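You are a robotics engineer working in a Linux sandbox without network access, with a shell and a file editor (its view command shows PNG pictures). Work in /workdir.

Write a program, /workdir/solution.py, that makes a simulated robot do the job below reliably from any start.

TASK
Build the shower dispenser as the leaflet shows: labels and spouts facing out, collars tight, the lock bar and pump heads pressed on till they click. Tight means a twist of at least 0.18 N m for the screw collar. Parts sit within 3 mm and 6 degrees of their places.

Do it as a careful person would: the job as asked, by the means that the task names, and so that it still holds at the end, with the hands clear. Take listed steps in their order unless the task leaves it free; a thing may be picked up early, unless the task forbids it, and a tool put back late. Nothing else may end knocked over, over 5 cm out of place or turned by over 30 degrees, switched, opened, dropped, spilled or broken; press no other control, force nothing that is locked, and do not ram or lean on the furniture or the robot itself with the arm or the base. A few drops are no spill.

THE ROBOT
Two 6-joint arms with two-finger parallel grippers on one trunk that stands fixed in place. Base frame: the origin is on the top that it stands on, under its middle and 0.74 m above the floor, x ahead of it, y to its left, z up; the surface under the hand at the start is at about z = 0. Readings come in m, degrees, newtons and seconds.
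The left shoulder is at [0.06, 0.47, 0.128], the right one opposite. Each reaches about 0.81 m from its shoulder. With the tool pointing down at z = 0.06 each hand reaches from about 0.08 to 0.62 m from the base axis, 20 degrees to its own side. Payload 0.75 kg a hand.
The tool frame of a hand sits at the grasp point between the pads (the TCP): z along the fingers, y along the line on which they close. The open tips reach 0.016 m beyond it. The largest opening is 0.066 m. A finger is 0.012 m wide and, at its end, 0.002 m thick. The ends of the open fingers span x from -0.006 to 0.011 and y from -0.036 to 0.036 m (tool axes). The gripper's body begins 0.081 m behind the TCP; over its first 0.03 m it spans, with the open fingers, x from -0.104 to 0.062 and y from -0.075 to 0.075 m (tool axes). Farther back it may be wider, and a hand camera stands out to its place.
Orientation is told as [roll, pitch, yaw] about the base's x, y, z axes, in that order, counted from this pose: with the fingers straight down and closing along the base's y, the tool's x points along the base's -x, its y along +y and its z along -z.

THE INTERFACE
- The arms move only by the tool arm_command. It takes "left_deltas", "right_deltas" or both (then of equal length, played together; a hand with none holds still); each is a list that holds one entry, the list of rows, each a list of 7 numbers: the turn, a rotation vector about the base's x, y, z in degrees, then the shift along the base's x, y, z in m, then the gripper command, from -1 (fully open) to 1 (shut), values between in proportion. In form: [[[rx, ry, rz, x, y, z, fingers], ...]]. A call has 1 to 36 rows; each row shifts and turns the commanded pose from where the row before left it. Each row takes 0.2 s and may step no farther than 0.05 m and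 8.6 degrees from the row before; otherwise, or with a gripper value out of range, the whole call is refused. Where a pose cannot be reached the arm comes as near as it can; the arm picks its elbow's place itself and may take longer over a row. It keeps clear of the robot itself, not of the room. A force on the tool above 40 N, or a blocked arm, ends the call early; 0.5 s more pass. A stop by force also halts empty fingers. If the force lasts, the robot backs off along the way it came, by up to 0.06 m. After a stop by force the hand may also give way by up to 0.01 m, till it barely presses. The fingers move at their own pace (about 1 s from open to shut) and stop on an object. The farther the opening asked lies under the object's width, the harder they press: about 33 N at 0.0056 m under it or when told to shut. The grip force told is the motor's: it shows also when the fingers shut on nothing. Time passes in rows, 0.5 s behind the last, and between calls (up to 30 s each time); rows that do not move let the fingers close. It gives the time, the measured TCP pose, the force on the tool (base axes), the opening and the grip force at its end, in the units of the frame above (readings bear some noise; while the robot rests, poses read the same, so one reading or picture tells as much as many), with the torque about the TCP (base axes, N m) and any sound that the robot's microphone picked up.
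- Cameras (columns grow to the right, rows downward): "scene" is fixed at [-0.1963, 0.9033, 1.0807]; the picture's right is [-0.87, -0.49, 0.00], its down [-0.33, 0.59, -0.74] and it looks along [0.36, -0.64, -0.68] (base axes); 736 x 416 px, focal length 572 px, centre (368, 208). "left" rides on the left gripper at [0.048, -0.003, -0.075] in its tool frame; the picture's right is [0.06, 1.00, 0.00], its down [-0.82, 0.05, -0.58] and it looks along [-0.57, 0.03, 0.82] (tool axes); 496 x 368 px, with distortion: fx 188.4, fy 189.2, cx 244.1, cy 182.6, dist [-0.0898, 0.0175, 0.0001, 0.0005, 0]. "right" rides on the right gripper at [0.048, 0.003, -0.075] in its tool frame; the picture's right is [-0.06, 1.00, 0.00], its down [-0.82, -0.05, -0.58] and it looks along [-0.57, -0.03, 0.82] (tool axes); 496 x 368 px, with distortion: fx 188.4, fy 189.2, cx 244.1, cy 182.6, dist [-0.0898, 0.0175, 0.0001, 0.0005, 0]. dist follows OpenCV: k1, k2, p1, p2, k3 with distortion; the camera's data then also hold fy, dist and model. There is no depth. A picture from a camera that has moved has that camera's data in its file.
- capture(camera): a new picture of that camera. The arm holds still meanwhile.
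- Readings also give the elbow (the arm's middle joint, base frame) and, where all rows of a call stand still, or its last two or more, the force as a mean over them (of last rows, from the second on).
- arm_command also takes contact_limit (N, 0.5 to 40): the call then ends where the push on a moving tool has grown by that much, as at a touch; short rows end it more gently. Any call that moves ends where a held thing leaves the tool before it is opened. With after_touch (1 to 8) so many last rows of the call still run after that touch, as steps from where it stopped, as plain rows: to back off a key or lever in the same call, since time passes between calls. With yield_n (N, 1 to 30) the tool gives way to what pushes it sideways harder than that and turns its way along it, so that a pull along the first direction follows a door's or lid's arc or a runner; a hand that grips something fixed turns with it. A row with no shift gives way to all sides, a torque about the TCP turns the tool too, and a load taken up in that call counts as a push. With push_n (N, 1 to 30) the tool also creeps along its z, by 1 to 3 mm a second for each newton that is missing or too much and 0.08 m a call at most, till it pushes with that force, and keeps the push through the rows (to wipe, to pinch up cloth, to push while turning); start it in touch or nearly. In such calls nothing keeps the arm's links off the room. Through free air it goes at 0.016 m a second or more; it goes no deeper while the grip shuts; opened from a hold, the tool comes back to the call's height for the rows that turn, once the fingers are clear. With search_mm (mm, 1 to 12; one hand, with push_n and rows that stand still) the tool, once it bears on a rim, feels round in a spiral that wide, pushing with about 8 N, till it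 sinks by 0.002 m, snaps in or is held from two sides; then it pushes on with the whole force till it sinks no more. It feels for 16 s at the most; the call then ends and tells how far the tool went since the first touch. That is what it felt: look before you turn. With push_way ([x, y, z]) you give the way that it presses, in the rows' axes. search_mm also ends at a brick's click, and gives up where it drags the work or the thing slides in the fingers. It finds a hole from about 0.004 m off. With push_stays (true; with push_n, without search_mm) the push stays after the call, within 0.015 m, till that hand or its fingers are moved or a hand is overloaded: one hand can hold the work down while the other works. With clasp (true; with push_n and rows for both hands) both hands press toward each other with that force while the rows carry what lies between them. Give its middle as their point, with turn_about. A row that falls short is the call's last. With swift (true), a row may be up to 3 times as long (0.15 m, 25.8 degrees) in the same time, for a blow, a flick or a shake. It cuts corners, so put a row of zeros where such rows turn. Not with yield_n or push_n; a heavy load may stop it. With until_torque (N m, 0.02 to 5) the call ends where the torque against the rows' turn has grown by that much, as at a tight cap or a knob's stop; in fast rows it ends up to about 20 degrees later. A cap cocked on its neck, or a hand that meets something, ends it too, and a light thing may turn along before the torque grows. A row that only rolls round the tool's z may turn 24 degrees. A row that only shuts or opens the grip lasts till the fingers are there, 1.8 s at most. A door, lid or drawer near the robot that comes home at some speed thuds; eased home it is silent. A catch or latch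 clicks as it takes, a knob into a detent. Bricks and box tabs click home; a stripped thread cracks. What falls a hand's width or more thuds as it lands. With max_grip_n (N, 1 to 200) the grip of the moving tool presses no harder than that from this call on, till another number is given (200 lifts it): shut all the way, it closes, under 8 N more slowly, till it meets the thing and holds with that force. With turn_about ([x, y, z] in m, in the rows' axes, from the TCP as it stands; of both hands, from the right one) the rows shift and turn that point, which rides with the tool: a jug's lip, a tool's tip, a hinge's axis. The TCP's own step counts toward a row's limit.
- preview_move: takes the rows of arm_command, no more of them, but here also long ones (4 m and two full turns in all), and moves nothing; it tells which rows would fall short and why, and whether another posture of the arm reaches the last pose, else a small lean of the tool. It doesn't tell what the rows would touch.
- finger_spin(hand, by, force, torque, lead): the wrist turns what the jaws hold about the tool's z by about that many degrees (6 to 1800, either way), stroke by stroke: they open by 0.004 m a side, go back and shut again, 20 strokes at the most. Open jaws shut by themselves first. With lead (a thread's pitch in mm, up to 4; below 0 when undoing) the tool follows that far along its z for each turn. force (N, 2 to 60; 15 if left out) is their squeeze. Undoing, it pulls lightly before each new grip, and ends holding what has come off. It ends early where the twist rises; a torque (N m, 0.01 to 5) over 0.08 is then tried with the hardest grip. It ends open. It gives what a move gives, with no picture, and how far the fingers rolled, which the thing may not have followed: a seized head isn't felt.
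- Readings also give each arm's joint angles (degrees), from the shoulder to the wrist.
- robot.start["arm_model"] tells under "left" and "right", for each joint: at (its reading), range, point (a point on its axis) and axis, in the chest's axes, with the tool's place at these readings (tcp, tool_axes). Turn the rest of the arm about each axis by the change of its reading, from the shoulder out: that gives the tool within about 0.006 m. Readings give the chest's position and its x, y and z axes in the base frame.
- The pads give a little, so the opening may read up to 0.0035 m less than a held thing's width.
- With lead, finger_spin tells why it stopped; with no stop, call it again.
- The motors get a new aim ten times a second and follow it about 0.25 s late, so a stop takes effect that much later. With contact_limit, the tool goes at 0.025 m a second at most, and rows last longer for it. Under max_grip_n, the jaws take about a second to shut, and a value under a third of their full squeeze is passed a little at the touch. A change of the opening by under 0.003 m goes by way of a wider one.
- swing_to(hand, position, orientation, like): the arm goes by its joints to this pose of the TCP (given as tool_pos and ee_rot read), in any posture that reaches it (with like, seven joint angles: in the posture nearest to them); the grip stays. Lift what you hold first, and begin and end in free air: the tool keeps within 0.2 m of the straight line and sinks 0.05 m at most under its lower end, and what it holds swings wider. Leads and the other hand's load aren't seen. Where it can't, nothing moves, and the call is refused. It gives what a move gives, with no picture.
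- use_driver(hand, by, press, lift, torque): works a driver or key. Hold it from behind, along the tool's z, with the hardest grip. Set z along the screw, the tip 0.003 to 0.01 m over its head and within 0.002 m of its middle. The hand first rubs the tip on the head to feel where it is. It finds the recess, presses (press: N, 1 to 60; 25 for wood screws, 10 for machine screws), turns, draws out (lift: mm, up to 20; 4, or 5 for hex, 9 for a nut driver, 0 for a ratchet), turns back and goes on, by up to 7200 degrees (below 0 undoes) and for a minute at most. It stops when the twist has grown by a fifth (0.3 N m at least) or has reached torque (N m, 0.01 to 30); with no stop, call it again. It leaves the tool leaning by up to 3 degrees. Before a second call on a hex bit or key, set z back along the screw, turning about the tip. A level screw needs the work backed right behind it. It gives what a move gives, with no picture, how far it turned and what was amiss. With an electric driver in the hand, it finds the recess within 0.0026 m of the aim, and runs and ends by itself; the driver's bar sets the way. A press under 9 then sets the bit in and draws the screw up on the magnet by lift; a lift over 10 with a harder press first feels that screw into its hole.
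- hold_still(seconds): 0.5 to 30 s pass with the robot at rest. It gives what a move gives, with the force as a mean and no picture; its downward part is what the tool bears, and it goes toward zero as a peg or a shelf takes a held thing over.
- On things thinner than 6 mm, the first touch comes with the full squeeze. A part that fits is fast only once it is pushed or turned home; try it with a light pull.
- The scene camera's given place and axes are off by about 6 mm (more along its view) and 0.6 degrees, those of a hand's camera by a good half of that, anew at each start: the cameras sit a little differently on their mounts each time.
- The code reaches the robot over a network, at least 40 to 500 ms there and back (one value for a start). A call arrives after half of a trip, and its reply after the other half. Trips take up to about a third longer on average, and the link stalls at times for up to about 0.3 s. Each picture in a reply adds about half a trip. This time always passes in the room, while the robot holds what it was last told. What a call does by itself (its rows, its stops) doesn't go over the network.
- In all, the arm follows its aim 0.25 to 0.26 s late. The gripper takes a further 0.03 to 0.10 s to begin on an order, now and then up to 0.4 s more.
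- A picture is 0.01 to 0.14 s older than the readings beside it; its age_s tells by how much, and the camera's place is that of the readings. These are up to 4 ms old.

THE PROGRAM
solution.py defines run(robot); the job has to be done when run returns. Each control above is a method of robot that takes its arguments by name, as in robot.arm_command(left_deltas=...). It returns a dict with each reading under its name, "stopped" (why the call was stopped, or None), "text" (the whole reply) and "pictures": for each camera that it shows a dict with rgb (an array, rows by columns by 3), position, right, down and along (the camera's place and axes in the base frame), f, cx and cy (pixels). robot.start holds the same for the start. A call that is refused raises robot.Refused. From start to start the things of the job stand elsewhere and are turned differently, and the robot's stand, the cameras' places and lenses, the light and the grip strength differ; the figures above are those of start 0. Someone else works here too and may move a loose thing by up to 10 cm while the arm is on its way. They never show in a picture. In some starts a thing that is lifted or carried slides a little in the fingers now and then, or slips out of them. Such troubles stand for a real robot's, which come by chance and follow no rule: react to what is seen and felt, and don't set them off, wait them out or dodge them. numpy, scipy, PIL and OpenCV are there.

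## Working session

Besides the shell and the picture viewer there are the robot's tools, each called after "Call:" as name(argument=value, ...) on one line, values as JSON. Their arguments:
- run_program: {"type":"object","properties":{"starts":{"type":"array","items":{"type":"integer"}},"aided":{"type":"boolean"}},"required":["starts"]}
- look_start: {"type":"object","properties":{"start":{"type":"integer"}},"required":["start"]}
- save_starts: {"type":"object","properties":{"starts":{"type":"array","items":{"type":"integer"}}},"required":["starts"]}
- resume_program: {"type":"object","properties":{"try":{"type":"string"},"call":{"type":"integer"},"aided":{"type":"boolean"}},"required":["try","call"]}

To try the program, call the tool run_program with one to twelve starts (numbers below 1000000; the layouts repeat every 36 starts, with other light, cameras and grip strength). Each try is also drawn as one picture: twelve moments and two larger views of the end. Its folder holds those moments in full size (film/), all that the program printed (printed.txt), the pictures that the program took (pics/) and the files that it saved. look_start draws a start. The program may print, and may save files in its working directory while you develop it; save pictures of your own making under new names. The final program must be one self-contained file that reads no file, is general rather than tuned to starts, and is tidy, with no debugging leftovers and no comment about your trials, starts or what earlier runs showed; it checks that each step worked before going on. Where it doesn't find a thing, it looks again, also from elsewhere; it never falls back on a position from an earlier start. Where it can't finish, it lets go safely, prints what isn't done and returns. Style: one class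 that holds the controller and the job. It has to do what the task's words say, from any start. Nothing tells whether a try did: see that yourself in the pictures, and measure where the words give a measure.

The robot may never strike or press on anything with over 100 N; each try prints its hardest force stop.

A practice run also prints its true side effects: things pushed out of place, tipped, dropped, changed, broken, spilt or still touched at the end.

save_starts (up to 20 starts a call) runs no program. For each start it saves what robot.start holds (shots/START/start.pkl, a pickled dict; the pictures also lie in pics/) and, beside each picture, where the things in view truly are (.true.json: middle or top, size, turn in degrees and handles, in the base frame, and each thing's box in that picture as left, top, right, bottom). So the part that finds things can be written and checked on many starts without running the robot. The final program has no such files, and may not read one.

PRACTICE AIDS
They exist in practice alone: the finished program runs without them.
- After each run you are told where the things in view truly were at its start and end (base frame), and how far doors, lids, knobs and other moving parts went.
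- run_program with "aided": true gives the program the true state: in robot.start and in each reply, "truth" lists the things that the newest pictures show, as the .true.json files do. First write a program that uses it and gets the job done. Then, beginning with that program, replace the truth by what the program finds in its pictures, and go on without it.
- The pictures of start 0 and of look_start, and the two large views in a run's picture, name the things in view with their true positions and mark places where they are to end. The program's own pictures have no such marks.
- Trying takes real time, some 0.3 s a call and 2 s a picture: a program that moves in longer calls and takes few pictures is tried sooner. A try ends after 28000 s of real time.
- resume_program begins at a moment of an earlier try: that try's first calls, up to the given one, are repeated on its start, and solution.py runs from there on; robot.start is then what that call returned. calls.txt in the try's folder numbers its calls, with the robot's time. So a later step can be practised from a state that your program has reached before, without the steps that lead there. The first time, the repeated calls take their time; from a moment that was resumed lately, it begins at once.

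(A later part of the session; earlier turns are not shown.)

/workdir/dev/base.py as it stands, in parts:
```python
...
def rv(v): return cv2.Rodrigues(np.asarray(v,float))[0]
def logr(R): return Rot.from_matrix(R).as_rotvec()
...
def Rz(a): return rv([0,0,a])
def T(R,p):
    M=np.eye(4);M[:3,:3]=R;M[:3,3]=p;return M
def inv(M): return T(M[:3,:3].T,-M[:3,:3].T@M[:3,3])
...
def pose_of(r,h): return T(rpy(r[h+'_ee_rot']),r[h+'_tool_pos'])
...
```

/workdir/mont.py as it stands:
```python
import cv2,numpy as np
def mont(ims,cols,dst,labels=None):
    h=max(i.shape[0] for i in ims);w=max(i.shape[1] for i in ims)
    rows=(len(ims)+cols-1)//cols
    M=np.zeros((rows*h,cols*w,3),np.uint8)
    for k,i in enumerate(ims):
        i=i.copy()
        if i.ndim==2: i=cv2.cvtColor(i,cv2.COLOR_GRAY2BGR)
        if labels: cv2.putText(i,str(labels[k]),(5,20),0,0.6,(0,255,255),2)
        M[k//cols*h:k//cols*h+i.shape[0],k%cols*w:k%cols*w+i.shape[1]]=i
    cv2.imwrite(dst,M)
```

```bash
cd /workdir; cat runs/005*/printed.txt
```

```text
1 right cmd [ 0.28 -0.42  0.3 ] err mm [ 1.8 -0.8  5. ] deg [ 0.8 -0.  -0.1] F [4.7, 0.7, 2.9] q [11.8, -23.1, 0.0, 98.2, 0.9, 104.8, 12.0] op 0.066 None
2 left cmd [0.3  0.15 0.3 ] err mm [-0.7 -0.1  0.9] deg [ 0.1 -0.  -0.3] F [-0.7, 1.8, -1.6] q [53.2, 10.5, 0.0, 62.4, 0.0, 107.2, 52.9] op 0.0665 None
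4 left cmd [0.27 0.15 0.21] err mm [ 1.7 -0.1 -2.2] deg [ 0.4  0.3 -0. ] F [3.5, -6.0, 1.8] q [56.5, 5.1, 0.0, 87.6, 0.1, 87.9, 56.4] op 0.0665 None
6 left cmd [0.27 0.22 0.21] err mm [ 0.3  0.2 -1.1] deg [ 0.1  0.2 -0. ] F [3.1, -4.4, 1.9] q [49.9, -5.9, 0.0, 100.5, 0.1, 85.7, 49.8] op 0.0665 None
8 left cmd [0.27 0.08 0.21] err mm [-1.4  3.5 -1.5] deg [-0.3  0.  -0.1] F [-2.2, 5.2, -2.4] q [61.6, 15.7, 0.0, 72.9, 0.2, 91.2, 61.4] op 0.0665 None
10 left cmd [0.22 0.15 0.21] err mm [ 1.2 -1.2 -2.6] deg [ 0.2  0.2 -0. ] F [1.8, -6.5, 1.1] q [63.3, 0.3, 0.0, 93.6, 0.1, 86.4, 63.3] op 0.0665 None
12 left cmd [0.32 0.15 0.21] err mm [-1.   1.4 -0.4] deg [-0.3 -0.2  0.1] F [-3.7, 4.4, -2.6] q [50.8, 9.8, 0.0, 81.0, 0.1, 88.9, 50.9] op 0.0665 None
14 left cmd [0.27 0.15 0.21] err mm [ 1.8  0.1 -3.4] deg [0.4 1.1 0.2] F [4.6, -6.3, 1.7] q [56.1, 5.3, 0.0, 87.5, 0.7, 88.0, 11.3] op 0.0665 None
16 left cmd [0.27 0.15 0.21] err mm [-0.8  0.5 -3.1] deg [0.5 1.5 0. ] F [0.5, -1.6, -0.9] q [56.3, 5.3, 0.0, 87.6, 1.0, 88.5, -33.9] op 0.0665 None
18 left cmd [0.27 0.15 0.21] err mm [-1.7  2.3  0.1] deg [1.1 1.8 0.2] F [-2.0, 3.9, -2.8] q [56.3, 5.2, 0.0, 87.0, 0.9, 89.7, -78.6] op 0.0665 None
20 left cmd [0.27 0.15 0.21] err mm [-0.6  2.3  1.5] deg [1.4 1.4 0.6] F [-1.6, 2.1, -0.5] q [56.4, 5.3, 0.0, 86.6, 0.3, 90.0, -123.0] op 0.0665 None
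22 left cmd [0.27 0.15 0.21] err mm [-0.4  0.3 -1.9] deg [ 0.6  1.4 -0.5] F [2.8, -4.3, 0.4] q [56.3, 5.3, 0.0, 87.3, 0.8, 88.7, -34.3] op 0.0665 None
24 left cmd [0.27 0.15 0.21] err mm [-0.3 -0.1 -3.7] deg [ 0.4  0.2 -0.4] F [4.6, -5.7, 2.0] q [56.8, 4.9, 0.0, 88.1, 0.0, 87.5, 56.3] op 0.0665 None
26 left cmd [0.27 0.15 0.21] err mm [-1.2  0.8 -3.5] deg [ 1.2 -0.2 -0.4] F [-1.3, 0.2, -2.7] q [57.3, 4.8, 0.0, 88.1, -0.8, 87.9, 101.9] op 0.0665 None
28 left cmd [0.27 0.15 0.21] err mm [-1.2  1.9  0. ] deg [ 1.6 -0.3 -0.5] F [-2.4, 3.5, -2.6] q [57.3, 4.8, 0.0, 87.5, -1.0, 88.8, 146.8] op 0.0665 None
30 left cmd [0.27 0.15 0.21] err mm [ 0.2  0.  -2.3] deg [ 0.4  0.1 -0. ] F [1.2, -3.8, -0.1] q [56.8, 4.8, 0.0, 88.0, -0.1, 87.6, 56.7] op 0.0665 None
32 left cmd [0.27 0.15 0.22] err mm [-0.1 -0.4 -2.5] deg [ 0.3  1.  -0.5] F [2.7, -5.1, 1.6] q [56.7, -10.6, 0.0, 107.2, 0.1, 59.3, 1.3] op 0.0665 None
34 left cmd [0.27 0.08 0.22] err mm [-1.1  3.1  3.6] deg [-0.3  0.6 -0.4] F [0.2, 0.6, 2.9] q [64.2, -9.8, 0.0, 113.1, -10.6, 32.6, 15.7] op 0.0665 None
36 left cmd [0.27 0.15 0.22] err mm [-3.1  1.9  1.8] deg [ 0.1 -0.7 -1. ] F [-1.5, 5.0, -2.2] q [69.2, -3.6, 0.0, 99.2, -24.6, 75.7, 72.5] op 0.0665 None
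38 left cmd [0.27 0.15 0.22] err mm [-0.2  1.7  1.8] deg [ 0.2 -0.7  0.3] F [-3.4, 4.9, -2.3] q [47.5, 14.3, 0.0, 75.7, 18.4, 106.2, 50.4] op 0.0665 None
40 left cmd [0.27 0.15 0.22] err mm [-2.1  1.3  2.5] deg [-0.5  0.1 -0.4] F [-3.3, 5.6, -2.7] q [62.7, 18.7, 0.0, 69.2, -12.0, 113.7, 59.4] op 0.0665 None
42 left cmd [0.27 0.15 0.3 ] err mm [ 1.4 -1.6 -4.9] deg [ 1.5  0.4 -0. ] F [1.7, -1.4, -1.8] q [56.9, 7.9, 0.0, 67.1, -0.4, 106.5, 56.7] op 0.0665 None
44 left cmd [0.4  0.25 0.3 ] err mm [-0.4  0.5  2.3] deg [-0.2 -0.1  0.2] F [-5.5, 3.3, -4.0] q [32.8, 11.4, 0.0, 60.7, 0.1, 107.7, 33.0] op 0.0665 None
46 left cmd [0.4  0.35 0.28] err mm [ 4.6 -0.7 -2.5] deg [-0.1  0.7  0.1] F [7.0, -2.7, 3.6] q [19.1, 2.4, 0.0, 77.7, 0.3, 100.6, 19.2] op 0.0665 None
48 left cmd [0.3  0.35 0.25] err mm [1.9 0.1 2.4] deg [-0.3  0.2 -0.1] F [3.9, -1.5, 2.6] q [26.1, -16.7, 0.0, 102.9, 0.4, 93.9, 26.0] op 0.0665 None
50 left cmd [0.2  0.2  0.28] err mm [-1.6  1.5  0.4] deg [-0.2 -0.3 -0.2] F [-1.4, 3.2, -3.5] q [62.8, -10.4, 0.0, 91.6, -0.1, 98.6, 62.6] op 0.0665 None
52 left cmd [0.27 0.   0.22] err mm [-1.   0.4  1.2] deg [-0.  -0.2 -0.2] F [-4.6, 8.7, -3.9] q [66.1, 36.6, 0.0, 36.3, -0.2, 107.0, 65.8] op 0.0665 None
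54 left cmd [0.428 0.224 0.19 ] err mm [ 2.   0.4 -5.5] deg [0.5 0.8 0.2] F [7.7, -4.6, 2.4] q [33.6, 17.6, 0.0, 74.7, 0.1, 88.7, 33.7] op 0.0665 None
56 left cmd [0.428 0.224 0.19 ] err mm [-0.3 -0.5 -7.5] deg [-0.   1.1  0.1] F [4.3, -3.6, -0.5] q [33.6, 17.3, 0.0, 75.5, 0.6, 88.1, 8.6] op 0.0665 None
58 left cmd [0.33 0.33 0.2 ] err mm [-0.1  0.  -0.4] deg [-0.1  2.1  0.1] F [4.8, -3.6, 1.6] q [26.7, -8.9, 0.0, 105.5, 1.0, 85.3, -63.3] op 0.0665 None
60 left cmd [0.3 0.4 0.3] err mm [ 0.1 -1.1 -2.2] deg [-0.4  0.8 -0.3] F [0.9, -0.5, -3.6] q [16.0, -18.7, 0.0, 96.0, 0.6, 103.5, 15.9] op 0.0665 None
62 right cmd [ 0.28 -0.2   0.3 ] err mm [-0.9 -2.6  1.3] deg [0.5 0.2 0.1] F [-3.8, -4.5, -5.5] q [50.4, -1.1, 0.0, 77.3, 0.5, 103.6, 50.3] op 0.066 None
64 right cmd [ 0.345 -0.14   0.22 ] err mm [-4.3 -3.5  1.6] deg [ 0.1  0.5 -0. ] F [-4.5, -5.5, -2.8] q [49.1, 14.3, 0.0, 72.3, 0.5, 93.6, 49.1] op 0.066 None
66 right cmd [ 0.345 -0.2    0.22 ] err mm [-0.9  1.  -2.6] deg [-0.6  2.1  0.1] F [5.9, 5.2, 2.4] q [43.1, 7.7, 0.0, 82.3, 1.0, 92.0, -47.0] op 0.066 None
68 right cmd [ 0.27 -0.02  0.22] err mm [-2.  -4.1 -0.8] deg [0.2 0.1 0.3] F [-3.8, -9.0, -4.3] q [64.9, 28.9, 0.0, 50.1, 0.2, 100.9, 64.6] op 0.066 None
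70 right cmd [ 0.27 -0.02  0.22] err mm [-2.  -2.2  0.3] deg [-0.2  1.  -0.2] F [-3.7, -9.1, -3.4] q [64.7, 30.2, 0.0, 47.8, 0.9, 102.7, 5.1] op 0.066 None
72 right cmd [0.27 0.05 0.24] err mm [  0.7  -0.5 -13.3] deg [-1.3  1.6  0.5] F [2.7, 7.5, 1.9] q [68.0, 26.0, 0.0, 56.6, -0.2, 74.3, 7.6] op 0.066 None
74 right cmd [0.27 0.15 0.24] err mm [ 0.9 -5.3 -6. ] deg [-1.2  1.1  0.2] F [-3.5, -10.4, -4.1] q [71.1, 33.2, 0.0, 50.6, -0.1, 52.7, 1.1] op 0.066 None
76 right cmd [0.27 0.15 0.24] err mm [ 0.9 -3.7 -5.1] deg [-2.   1.5 -0.1] F [-1.2, -5.6, -1.4] q [71.2, 34.5, 0.0, 47.7, -0.5, 55.2, -88.3] op 0.066 None
78 right cmd [0.27 0.05 0.24] err mm [ -0.2   3.3 -11.6] deg [-1.   1.   0.7] F [3.4, 10.8, 2.2] q [67.5, 26.3, 0.0, 55.9, 1.9, 74.1, -3.2] op 0.066 None
80 right cmd [ 0.425 -0.091  0.22 ] err mm [-0.7 -2.9 -0.7] deg [0.1 0.  0.1] F [-8.8, -8.7, -4.5] q [45.9, 41.1, 0.0, 28.6, 0.1, 110.3, 45.8] op 0.066 None
82 right cmd [ 0.22 -0.22  0.24] err mm [0.1 1.9 2.3] deg [ 0.3 -0.3  0.1] F [3.2, 3.4, 2.4] q [57.6, -11.7, 0.0, 100.2, 0.0, 91.1, 57.5] op 0.066 None
84 right cmd [ 0.2  -0.2   0.12] err mm [-0.3 -1.   9.1] deg [ 0.7 -0.5  0. ] F [-0.1, 1.3, 2.6] q [62.7, -7.6, 0.0, 118.1, -0.1, 68.8, 62.7] op 0.066 None
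86 right cmd [ 0.2  -0.2   0.12] err mm [-0.8 -1.8  2.2] deg [-0.   0.1  0.1] F [1.3, 5.4, -0.6] q [78.4, -10.6, 0.0, 126.4, -27.8, 61.9, 91.1] op 0.066 None
88 right cmd [ 0.22 -0.22  0.24] err mm [-2.2 -2.8  2.5] deg [ 0.5 -0.5  0.1] F [-2.2, -4.2, -3.6] q [57.5, -12.9, 0.0, 101.2, -0.1, 91.0, 57.4] op 0.066 None
```

```bash
cd /workdir; python3 - <<'E'
from mont import *
import pickle
L=pickle.load(open('runs/005_start0/log.pkl','rb'))
ims=[l['pic']['rgb'][:,:,::-1] for l in L]
mont([cv2.resize(ims[i],None,fx=2,fy=2,interpolation=cv2.INTER_CUBIC) for i in (1,7,9,18)],2,'v/a.png',(1,7,9,18))
mont([ims[i] for i in (0,2,3,15,16,17,19,21,23,26,28,31,32,36,41,42)],4,'v/b.png',(0,2,3,15,16,17,19,21,23,26,28,31,32,36,41,42))
E
```

```text
(no output)
```

View /workdir/v/a.png

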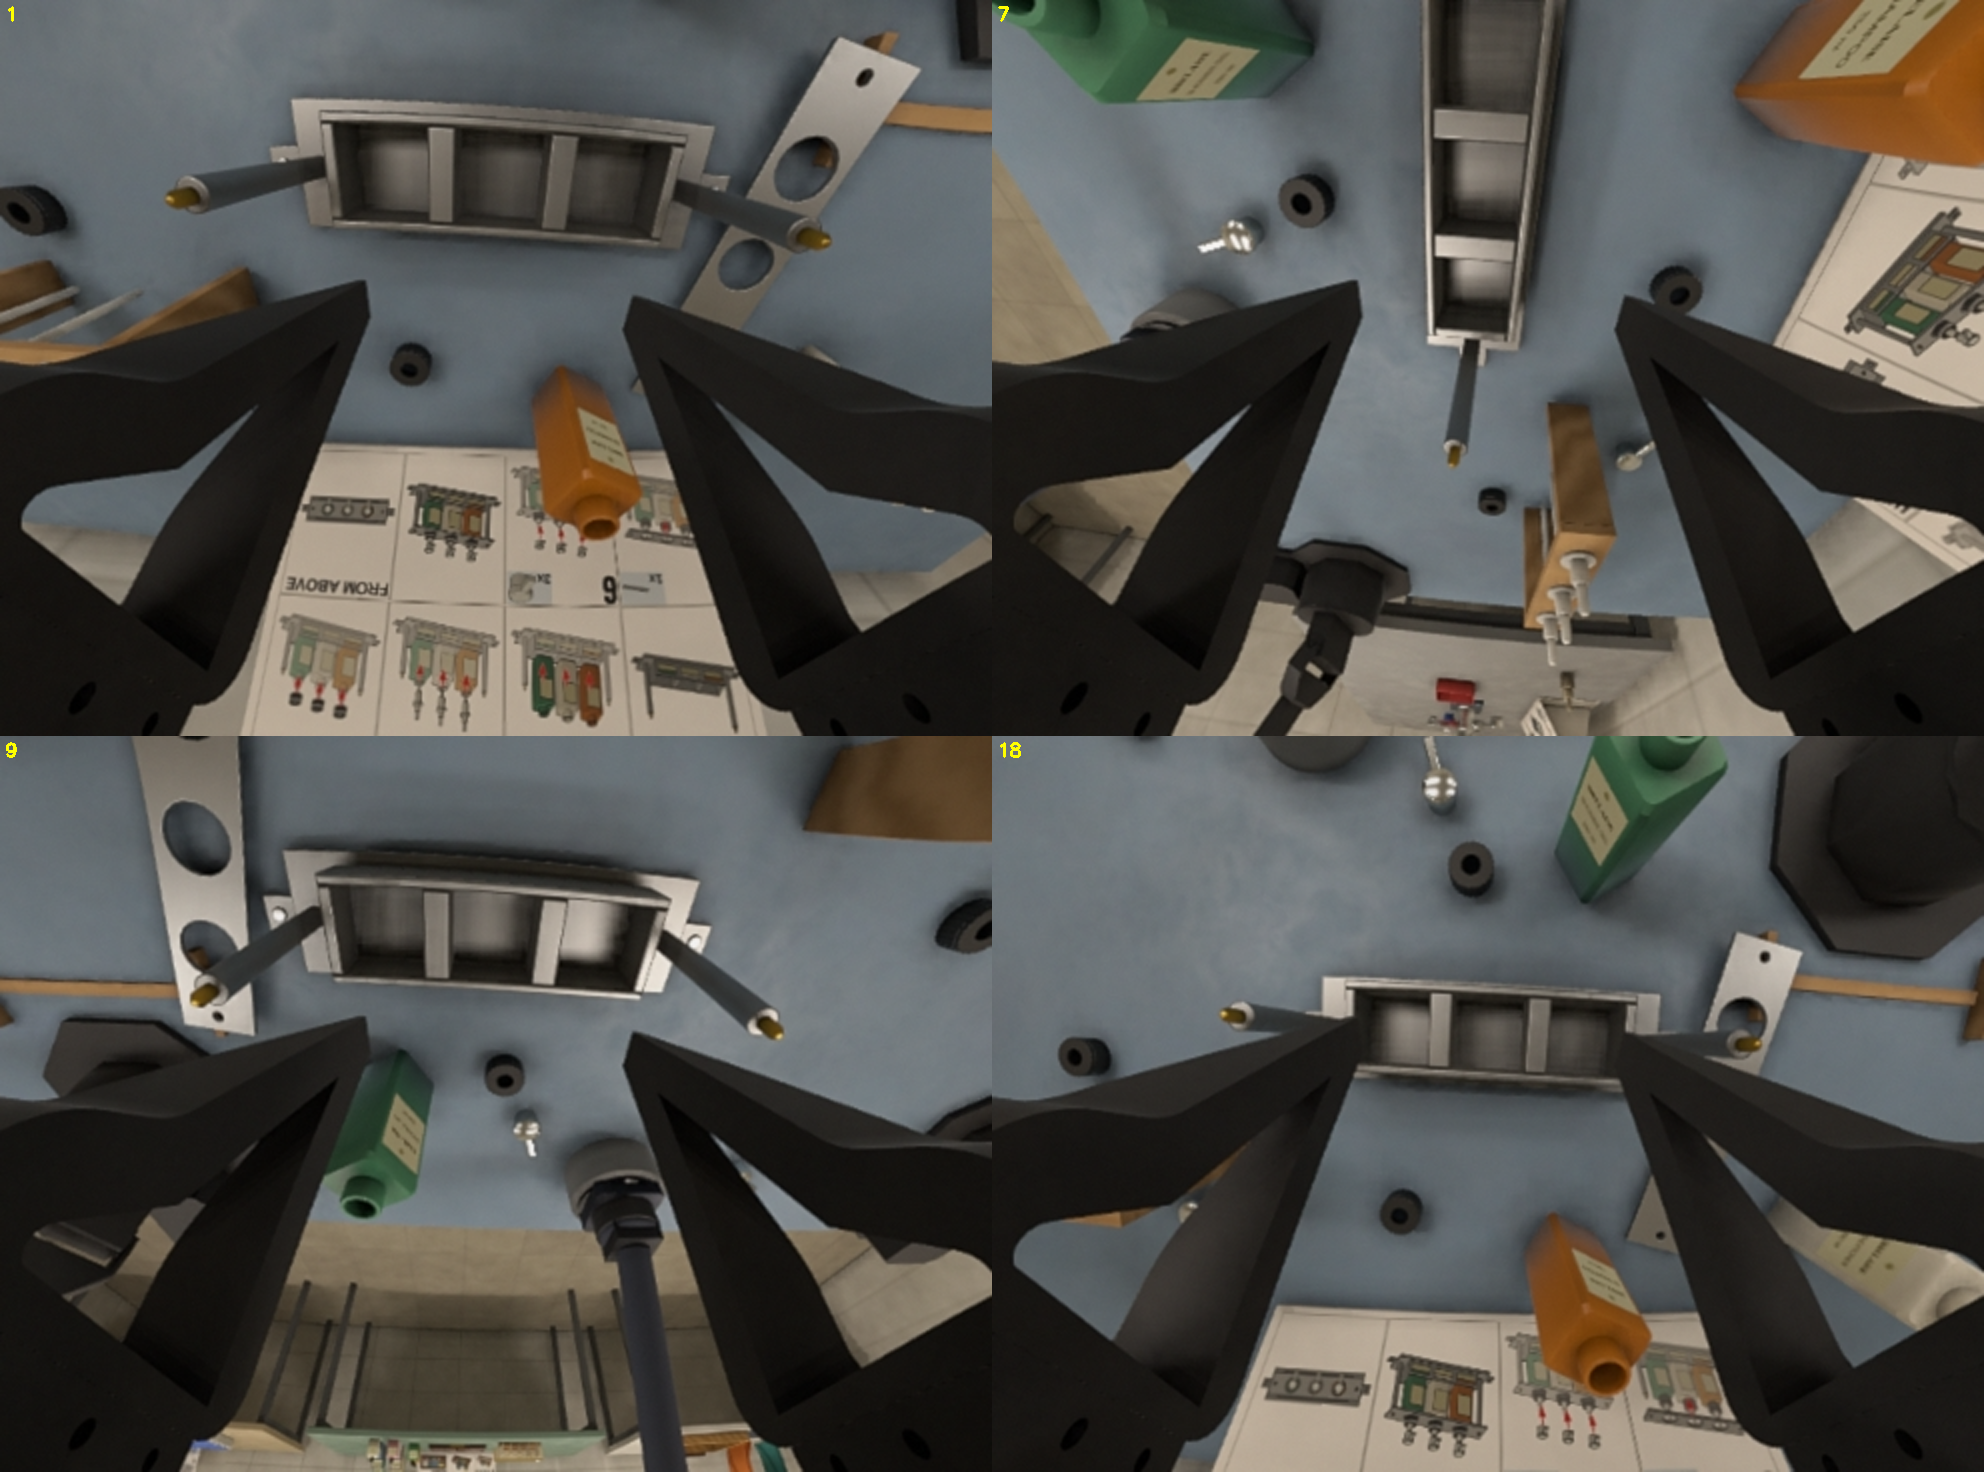

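View /workdir/v/b.png

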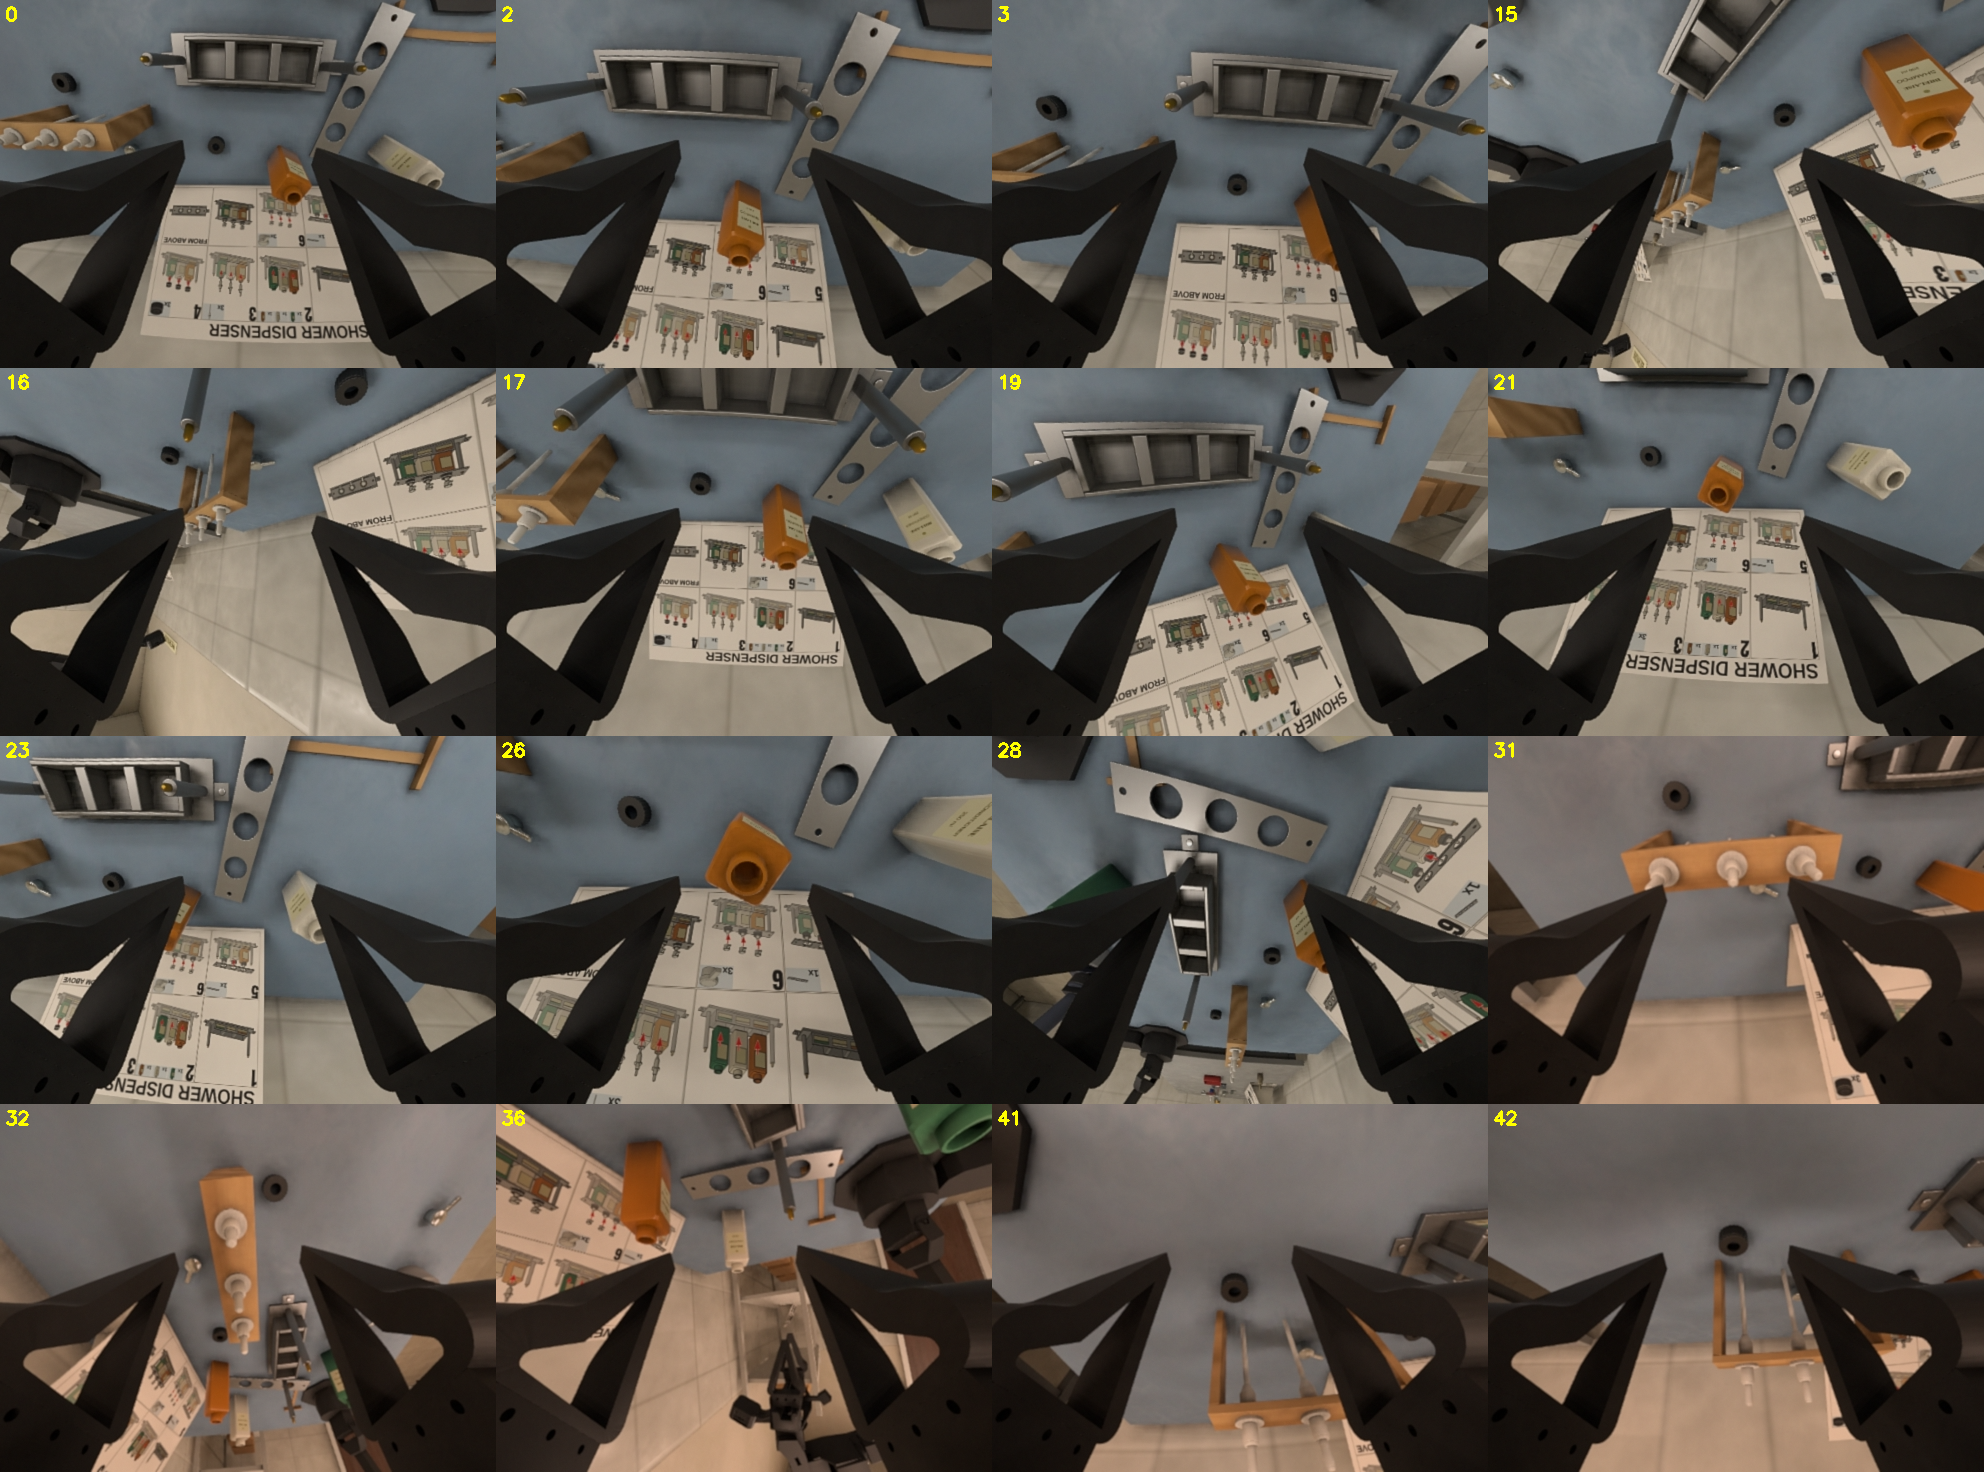

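```bash
cd /workdir; cat > zoom.py <<'E'
import cv2,numpy as np
def zoom(rgb,box,s,grid=10,gamma=0.8):
    x0,y0,x1,y1=box
    im=rgb[y0:y1,x0:x1,::-1]
    im=(255*(im/255.)**gamma).astype(np.uint8)
    im=cv2.resize(im,None,fx=s,fy=s,interpolation=cv2.INTER_CUBIC)
    if grid:
      for x in range((x0//grid+1)*grid,x1,grid):
        X=int((x-x0+.5)*s);cv2.line(im,(X,0),(X,6),(0,255,255),1)
        if x%(2*grid)==0: cv2.putText(im,str(x),(X-12,18),0,0.4,(0,255,255),1)
      for y in range((y0//grid+1)*grid,y1,grid):
        Y=int((y-y0+.5)*s);cv2.line(im,(0,Y),(6,Y),(0,255,255),1);cv2.putText(im,str(y),(8,Y+4),0,0.4,(0,255,255),1)
    return im
E
python3 - <<'E'
from mont import *
from zoom import zoom
import pickle
L=pickle.load(open('runs/005_start0/log.pkl','rb'))
g=lambda i:L[i]['pic']['rgb']
mont([zoom(g(1),(70,35,430,135),5),zoom(g(9),(70,45,430,165),5)],1,'v/a.png')
E
```

```text
(no output)
```

View /workdir/v/a.png

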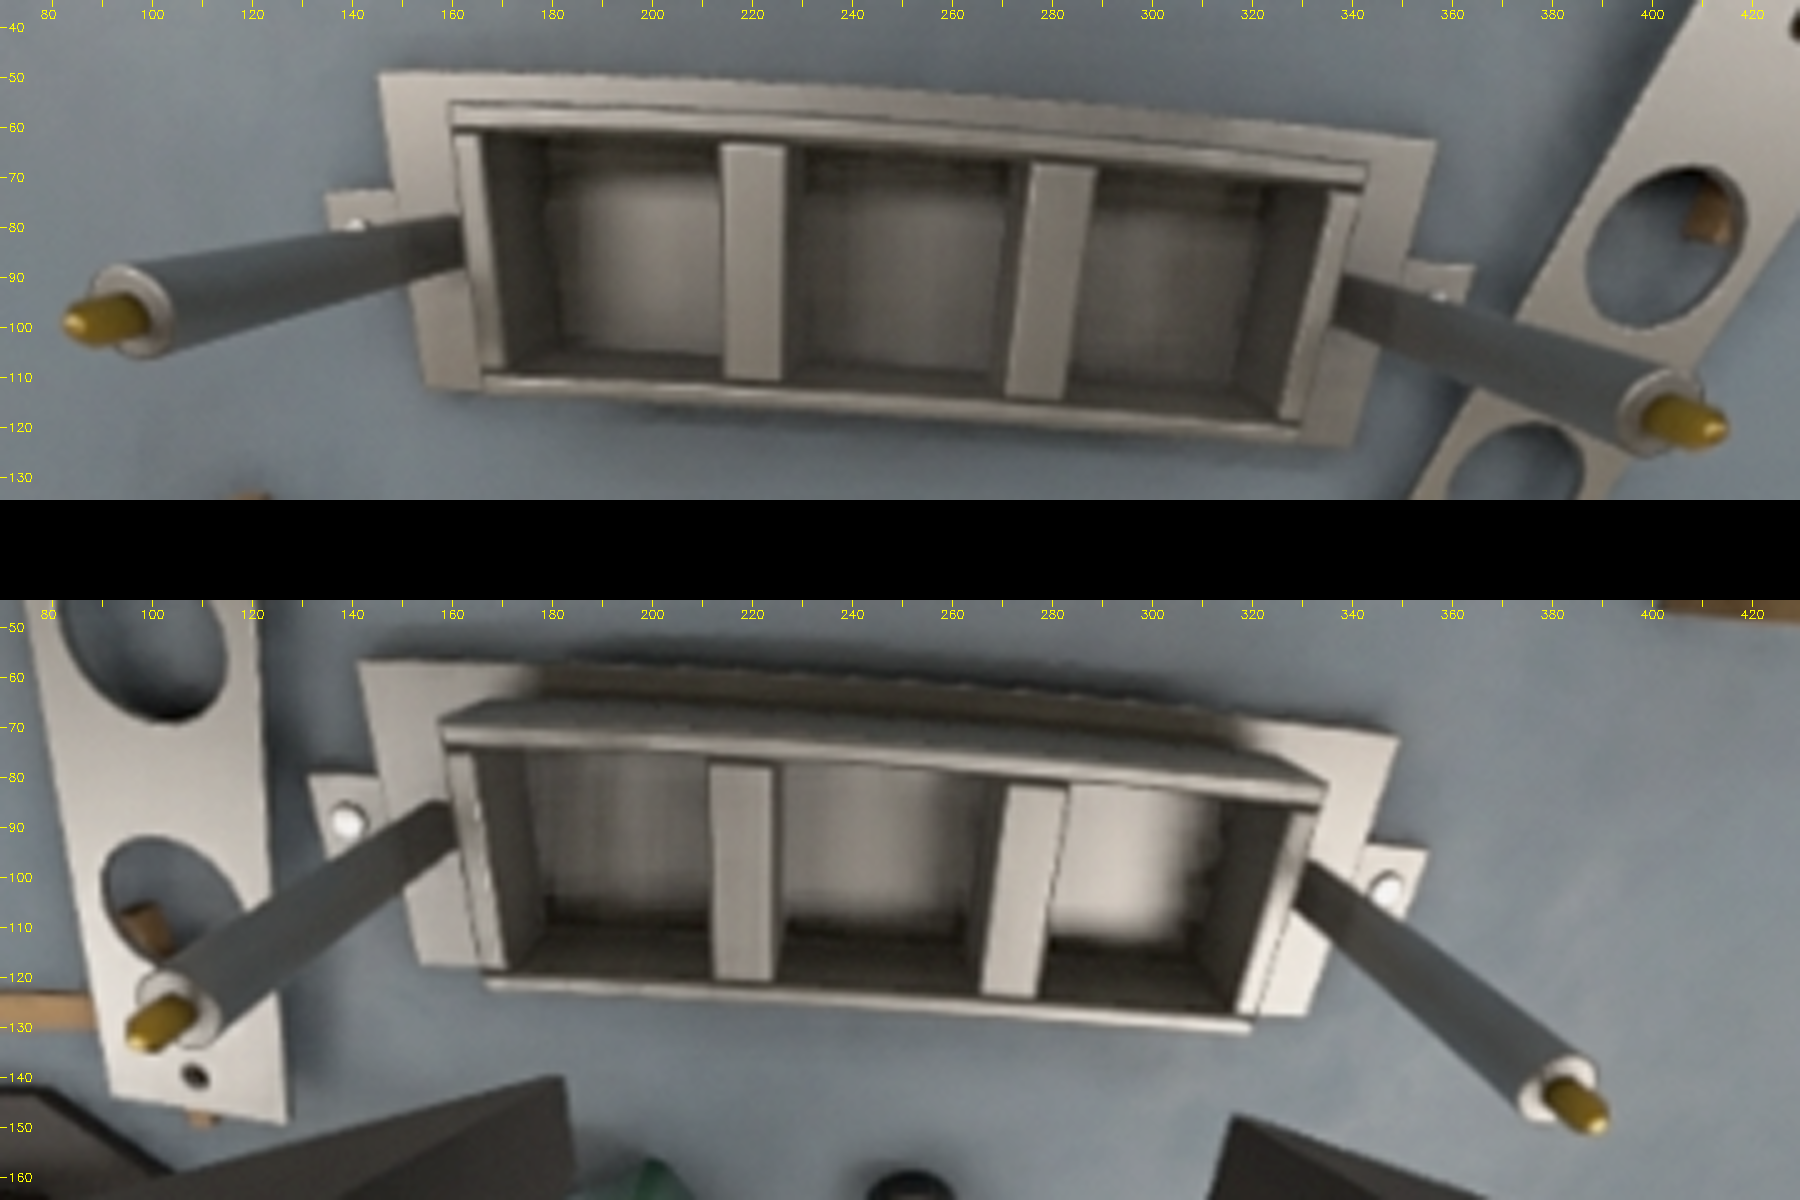

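```bash
cd /workdir; cat > dev/ba0.py <<'E'
import sys; sys.path.insert(0,'dev')
from base import *
from scipy.optimize import least_squares
L=pickle.load(open('runs/005_start0/log.pkl','rb'))
def camT(p): 
    R=np.c_[p['right'],p['down'],p['along']];u,_,v=np.linalg.svd(R);return T(u@v,p['position'])
def proj(p,C,X):
    Y=(np.asarray(X,float)-C[:3,3])@C[:3,:3];x=Y[:,:2]/Y[:,2:];k=p['dist'];r=(x**2).sum(1)[:,None]
    return x*(1+k[0]*r+k[1]*r*r)*[p['f'],p['fy']]+[p['cx'],p['cy']]
names='cx cy yaw px py pz wx wy wz dx d0 d1 dz tx ty tz sy py2 pinz postz'.split()
x0=[.27,.15,0,.04,.125,.005,.03,.1,.04,.026,.025,.04,.04,.01,.14,.003,.13,.115,.165,.15]
def pts(v):
    g=dict(zip(names,v));globals().update(g)
    a=[(-px,-py,pz,380,72),(-px,py,pz,1437,141),(px,py,pz,1352,445),(px,-py,pz,424,387),
       (-wx,-wy,wz,450,102),(-wx,wy,wz,1367,164),(wx,wy,wz,1298,443),(wx,-wy,wz,483,391),
       (-dx,-d1,dz,720,144),(-dx,-d0,dz,787,146),(dx,-d0,dz,782,380),(dx,-d1,dz,725,378),(-dx,d0,dz,1033,164),(-dx,d1,dz,1096,167),(dx,d1,dz,1063,400),(dx,d0,dz,1005,397),
       (-tx,-ty,tz,325,193),(-tx,ty,tz,1474,265),(0,-py2,pinz,66,322),(0,py2,pinz,1725,429),(0,-py2,postz,132,311),(0,py2,postz,1660,413)]
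    b=[(px,py,pz,358,661),(px,-py,pz,1399,737),(-px,-py,pz,1306,1015),(-px,py,pz,420,964),(wx,wy,wz,441,722),(wx,-wy,wz,1327,785),(-wx,-wy,wz,1250,1033),(-wx,wy,wz,487,989),
       (dx,d1,dz,710,765),(dx,d0,dz,772,768),(-dx,d0,dz,772,981),(-dx,d1,dz,715,978),(dx,-d0,dz,1009,786),(dx,-d1,dz,1067,790),(-dx,-d1,dz,1034,997),(-dx,-d0,dz,981,993),
       (tx,ty,tz,308,773),(tx,-ty,tz,1428,849),(0,sy,tz+.002,347,822),(0,-sy,tz+.002,1386,889),(0,py2,pinz,133,1047),(0,-py2,pinz,1603,1130),(0,py2,postz,180,1009),(0,-py2,postz,1558,1087)]
    a=np.array(a);b=np.array(b)
    out=[]
    for m,y0,ex in((a,35,[(.402,.085,.0185,409,368),(.428,.224,.141,602,526),(.284,-.206,.0185,22,211)]),(b,45-120,[(.126,.13,.0185,505,343),(.112,.225,.141,360,467),(.284,-.206,.0185,980,195)])):
        X=m[:,:3]@Rz(yaw).T+[cx,cy,0];U=m[:,3:]/5+[70-.5,y0-.5];ex=np.array(ex)
        out.append((np.r_[X,ex[:,:3]],np.r_[U,ex[:,3:]/2-.5]))
    return out
def res(v):
    o=[]
    for k,(i,(X,U)) in enumerate(zip((1,9),pts(v[:20]))):
        d=v[20+6*k:26+6*k];C=camT(L[i]['pic']);C=T(rv(d[:3])@C[:3,:3],C[:3,3]+d[3:])
        o.append((proj(L[i]['pic'],C,X)-U).ravel())
    return np.concatenate(o+[[(v[5]-.005)*500]])
if __name__=='__main__':
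  s=least_squares(res,x0+[0]*12,loss='soft_l1')
  print({n:round(v*1e3,1) for n,v in zip(names,s.x.tolist())});print(np.abs(s.fun).mean(),np.abs(s.fun).max())
  for k in range(2): d=s.x[20+6*k:26+6*k];print(np.degrees(d[:3]).round(2),(d[3:]*1e3).round(1))
  for s in range(0,36,5):
    d=pickle.load(open(f'shots/{s}/start.pkl','rb'))
    for h in('left','right'):
        M=inv(pose_of(d,h))@camT(d['pictures'][h]);print(s,h,M[:3,3].round(4),np.degrees(logr(M[:3,:3])).round(2),d['pictures'][h]['cx'],d['pictures'][h]['fy'],d['pictures'][h]['dist'][0])
E
python3 dev/ba0.py
```

```text
{'cx': 249.3, 'cy': 149.3, 'yaw': 6.3, 'px': 39.8, 'py': 137.0, 'pz': 5.5, 'wx': 31.5, 'wy': 102.6, 'wz': 45.1, 'dx': 25.2, 'd0': 27.1, 'd1': 41.3, 'dz': 47.3, 'tx': 11.7, 'ty': 158.7, 'tz': 2.6, 'sy': 149.5, 'py2': 120.6, 'pinz': 149.8, 'postz': 135.9}
0.21771203075428394 1.7585392461317042
[-1.76  2.62  0.18] [ 2.6 -0.8  0.9]
[-2.16  2.48  0.13] [-4.5  4.7 -2.8]
0 left [ 0.0478 -0.0028 -0.0761] [-28.1  -26.51  83.67] 244.1 189.2 -0.0898
0 right [ 0.0483  0.0022 -0.0761] [-26.88 -28.56  90.23] 244.1 189.2 -0.0898
5 left [ 0.0477 -0.0027 -0.0758] [-28.12 -26.39  83.55] 244.1 189.2 -0.0898
5 right [ 0.0474  0.0029 -0.0755] [-26.93 -28.45  90.16] 244.1 189.2 -0.0898
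10 left [ 0.0478 -0.0029 -0.0756] [-28.   -26.43  83.64] 244.1 189.2 -0.0898
10 right [ 0.0476  0.0023 -0.0757] [-26.88 -28.52  90.23] 244.1 189.2 -0.0898
15 left [ 0.0477 -0.0029 -0.0757] [-28.05 -26.56  83.57] 244.1 189.2 -0.0898
15 right [ 0.0484  0.0024 -0.0756] [-26.84 -28.62  90.16] 244.1 189.2 -0.0898
20 left [ 0.0479 -0.0031 -0.0761] [-28.02 -26.39  83.55] 244.1 189.2 -0.0898
20 right [ 0.0485  0.0031 -0.0758] [-26.79 -28.52  90.19] 244.1 189.2 -0.0898
25 left [ 0.048  -0.0026 -0.0759] [-28.01 -26.54  83.65] 244.1 189.2 -0.0898
25 right [ 0.0475  0.0023 -0.0756] [-26.85 -28.57  90.23] 244.1 189.2 -0.0898
30 left [ 0.048  -0.0031 -0.0758] [-27.9  -26.46  83.67] 244.1 189.2 -0.0898
30 right [ 0.048   0.0025 -0.0755] [-26.71 -28.52  90.29] 244.1 189.2 -0.0898
35 left [ 0.0479 -0.0028 -0.0762] [-27.89 -26.46  83.75] 244.1 189.2 -0.0898
35 right [ 0.0482  0.0024 -0.076 ] [-26.7  -28.54  90.25] 244.1 189.2 -0.0898
```

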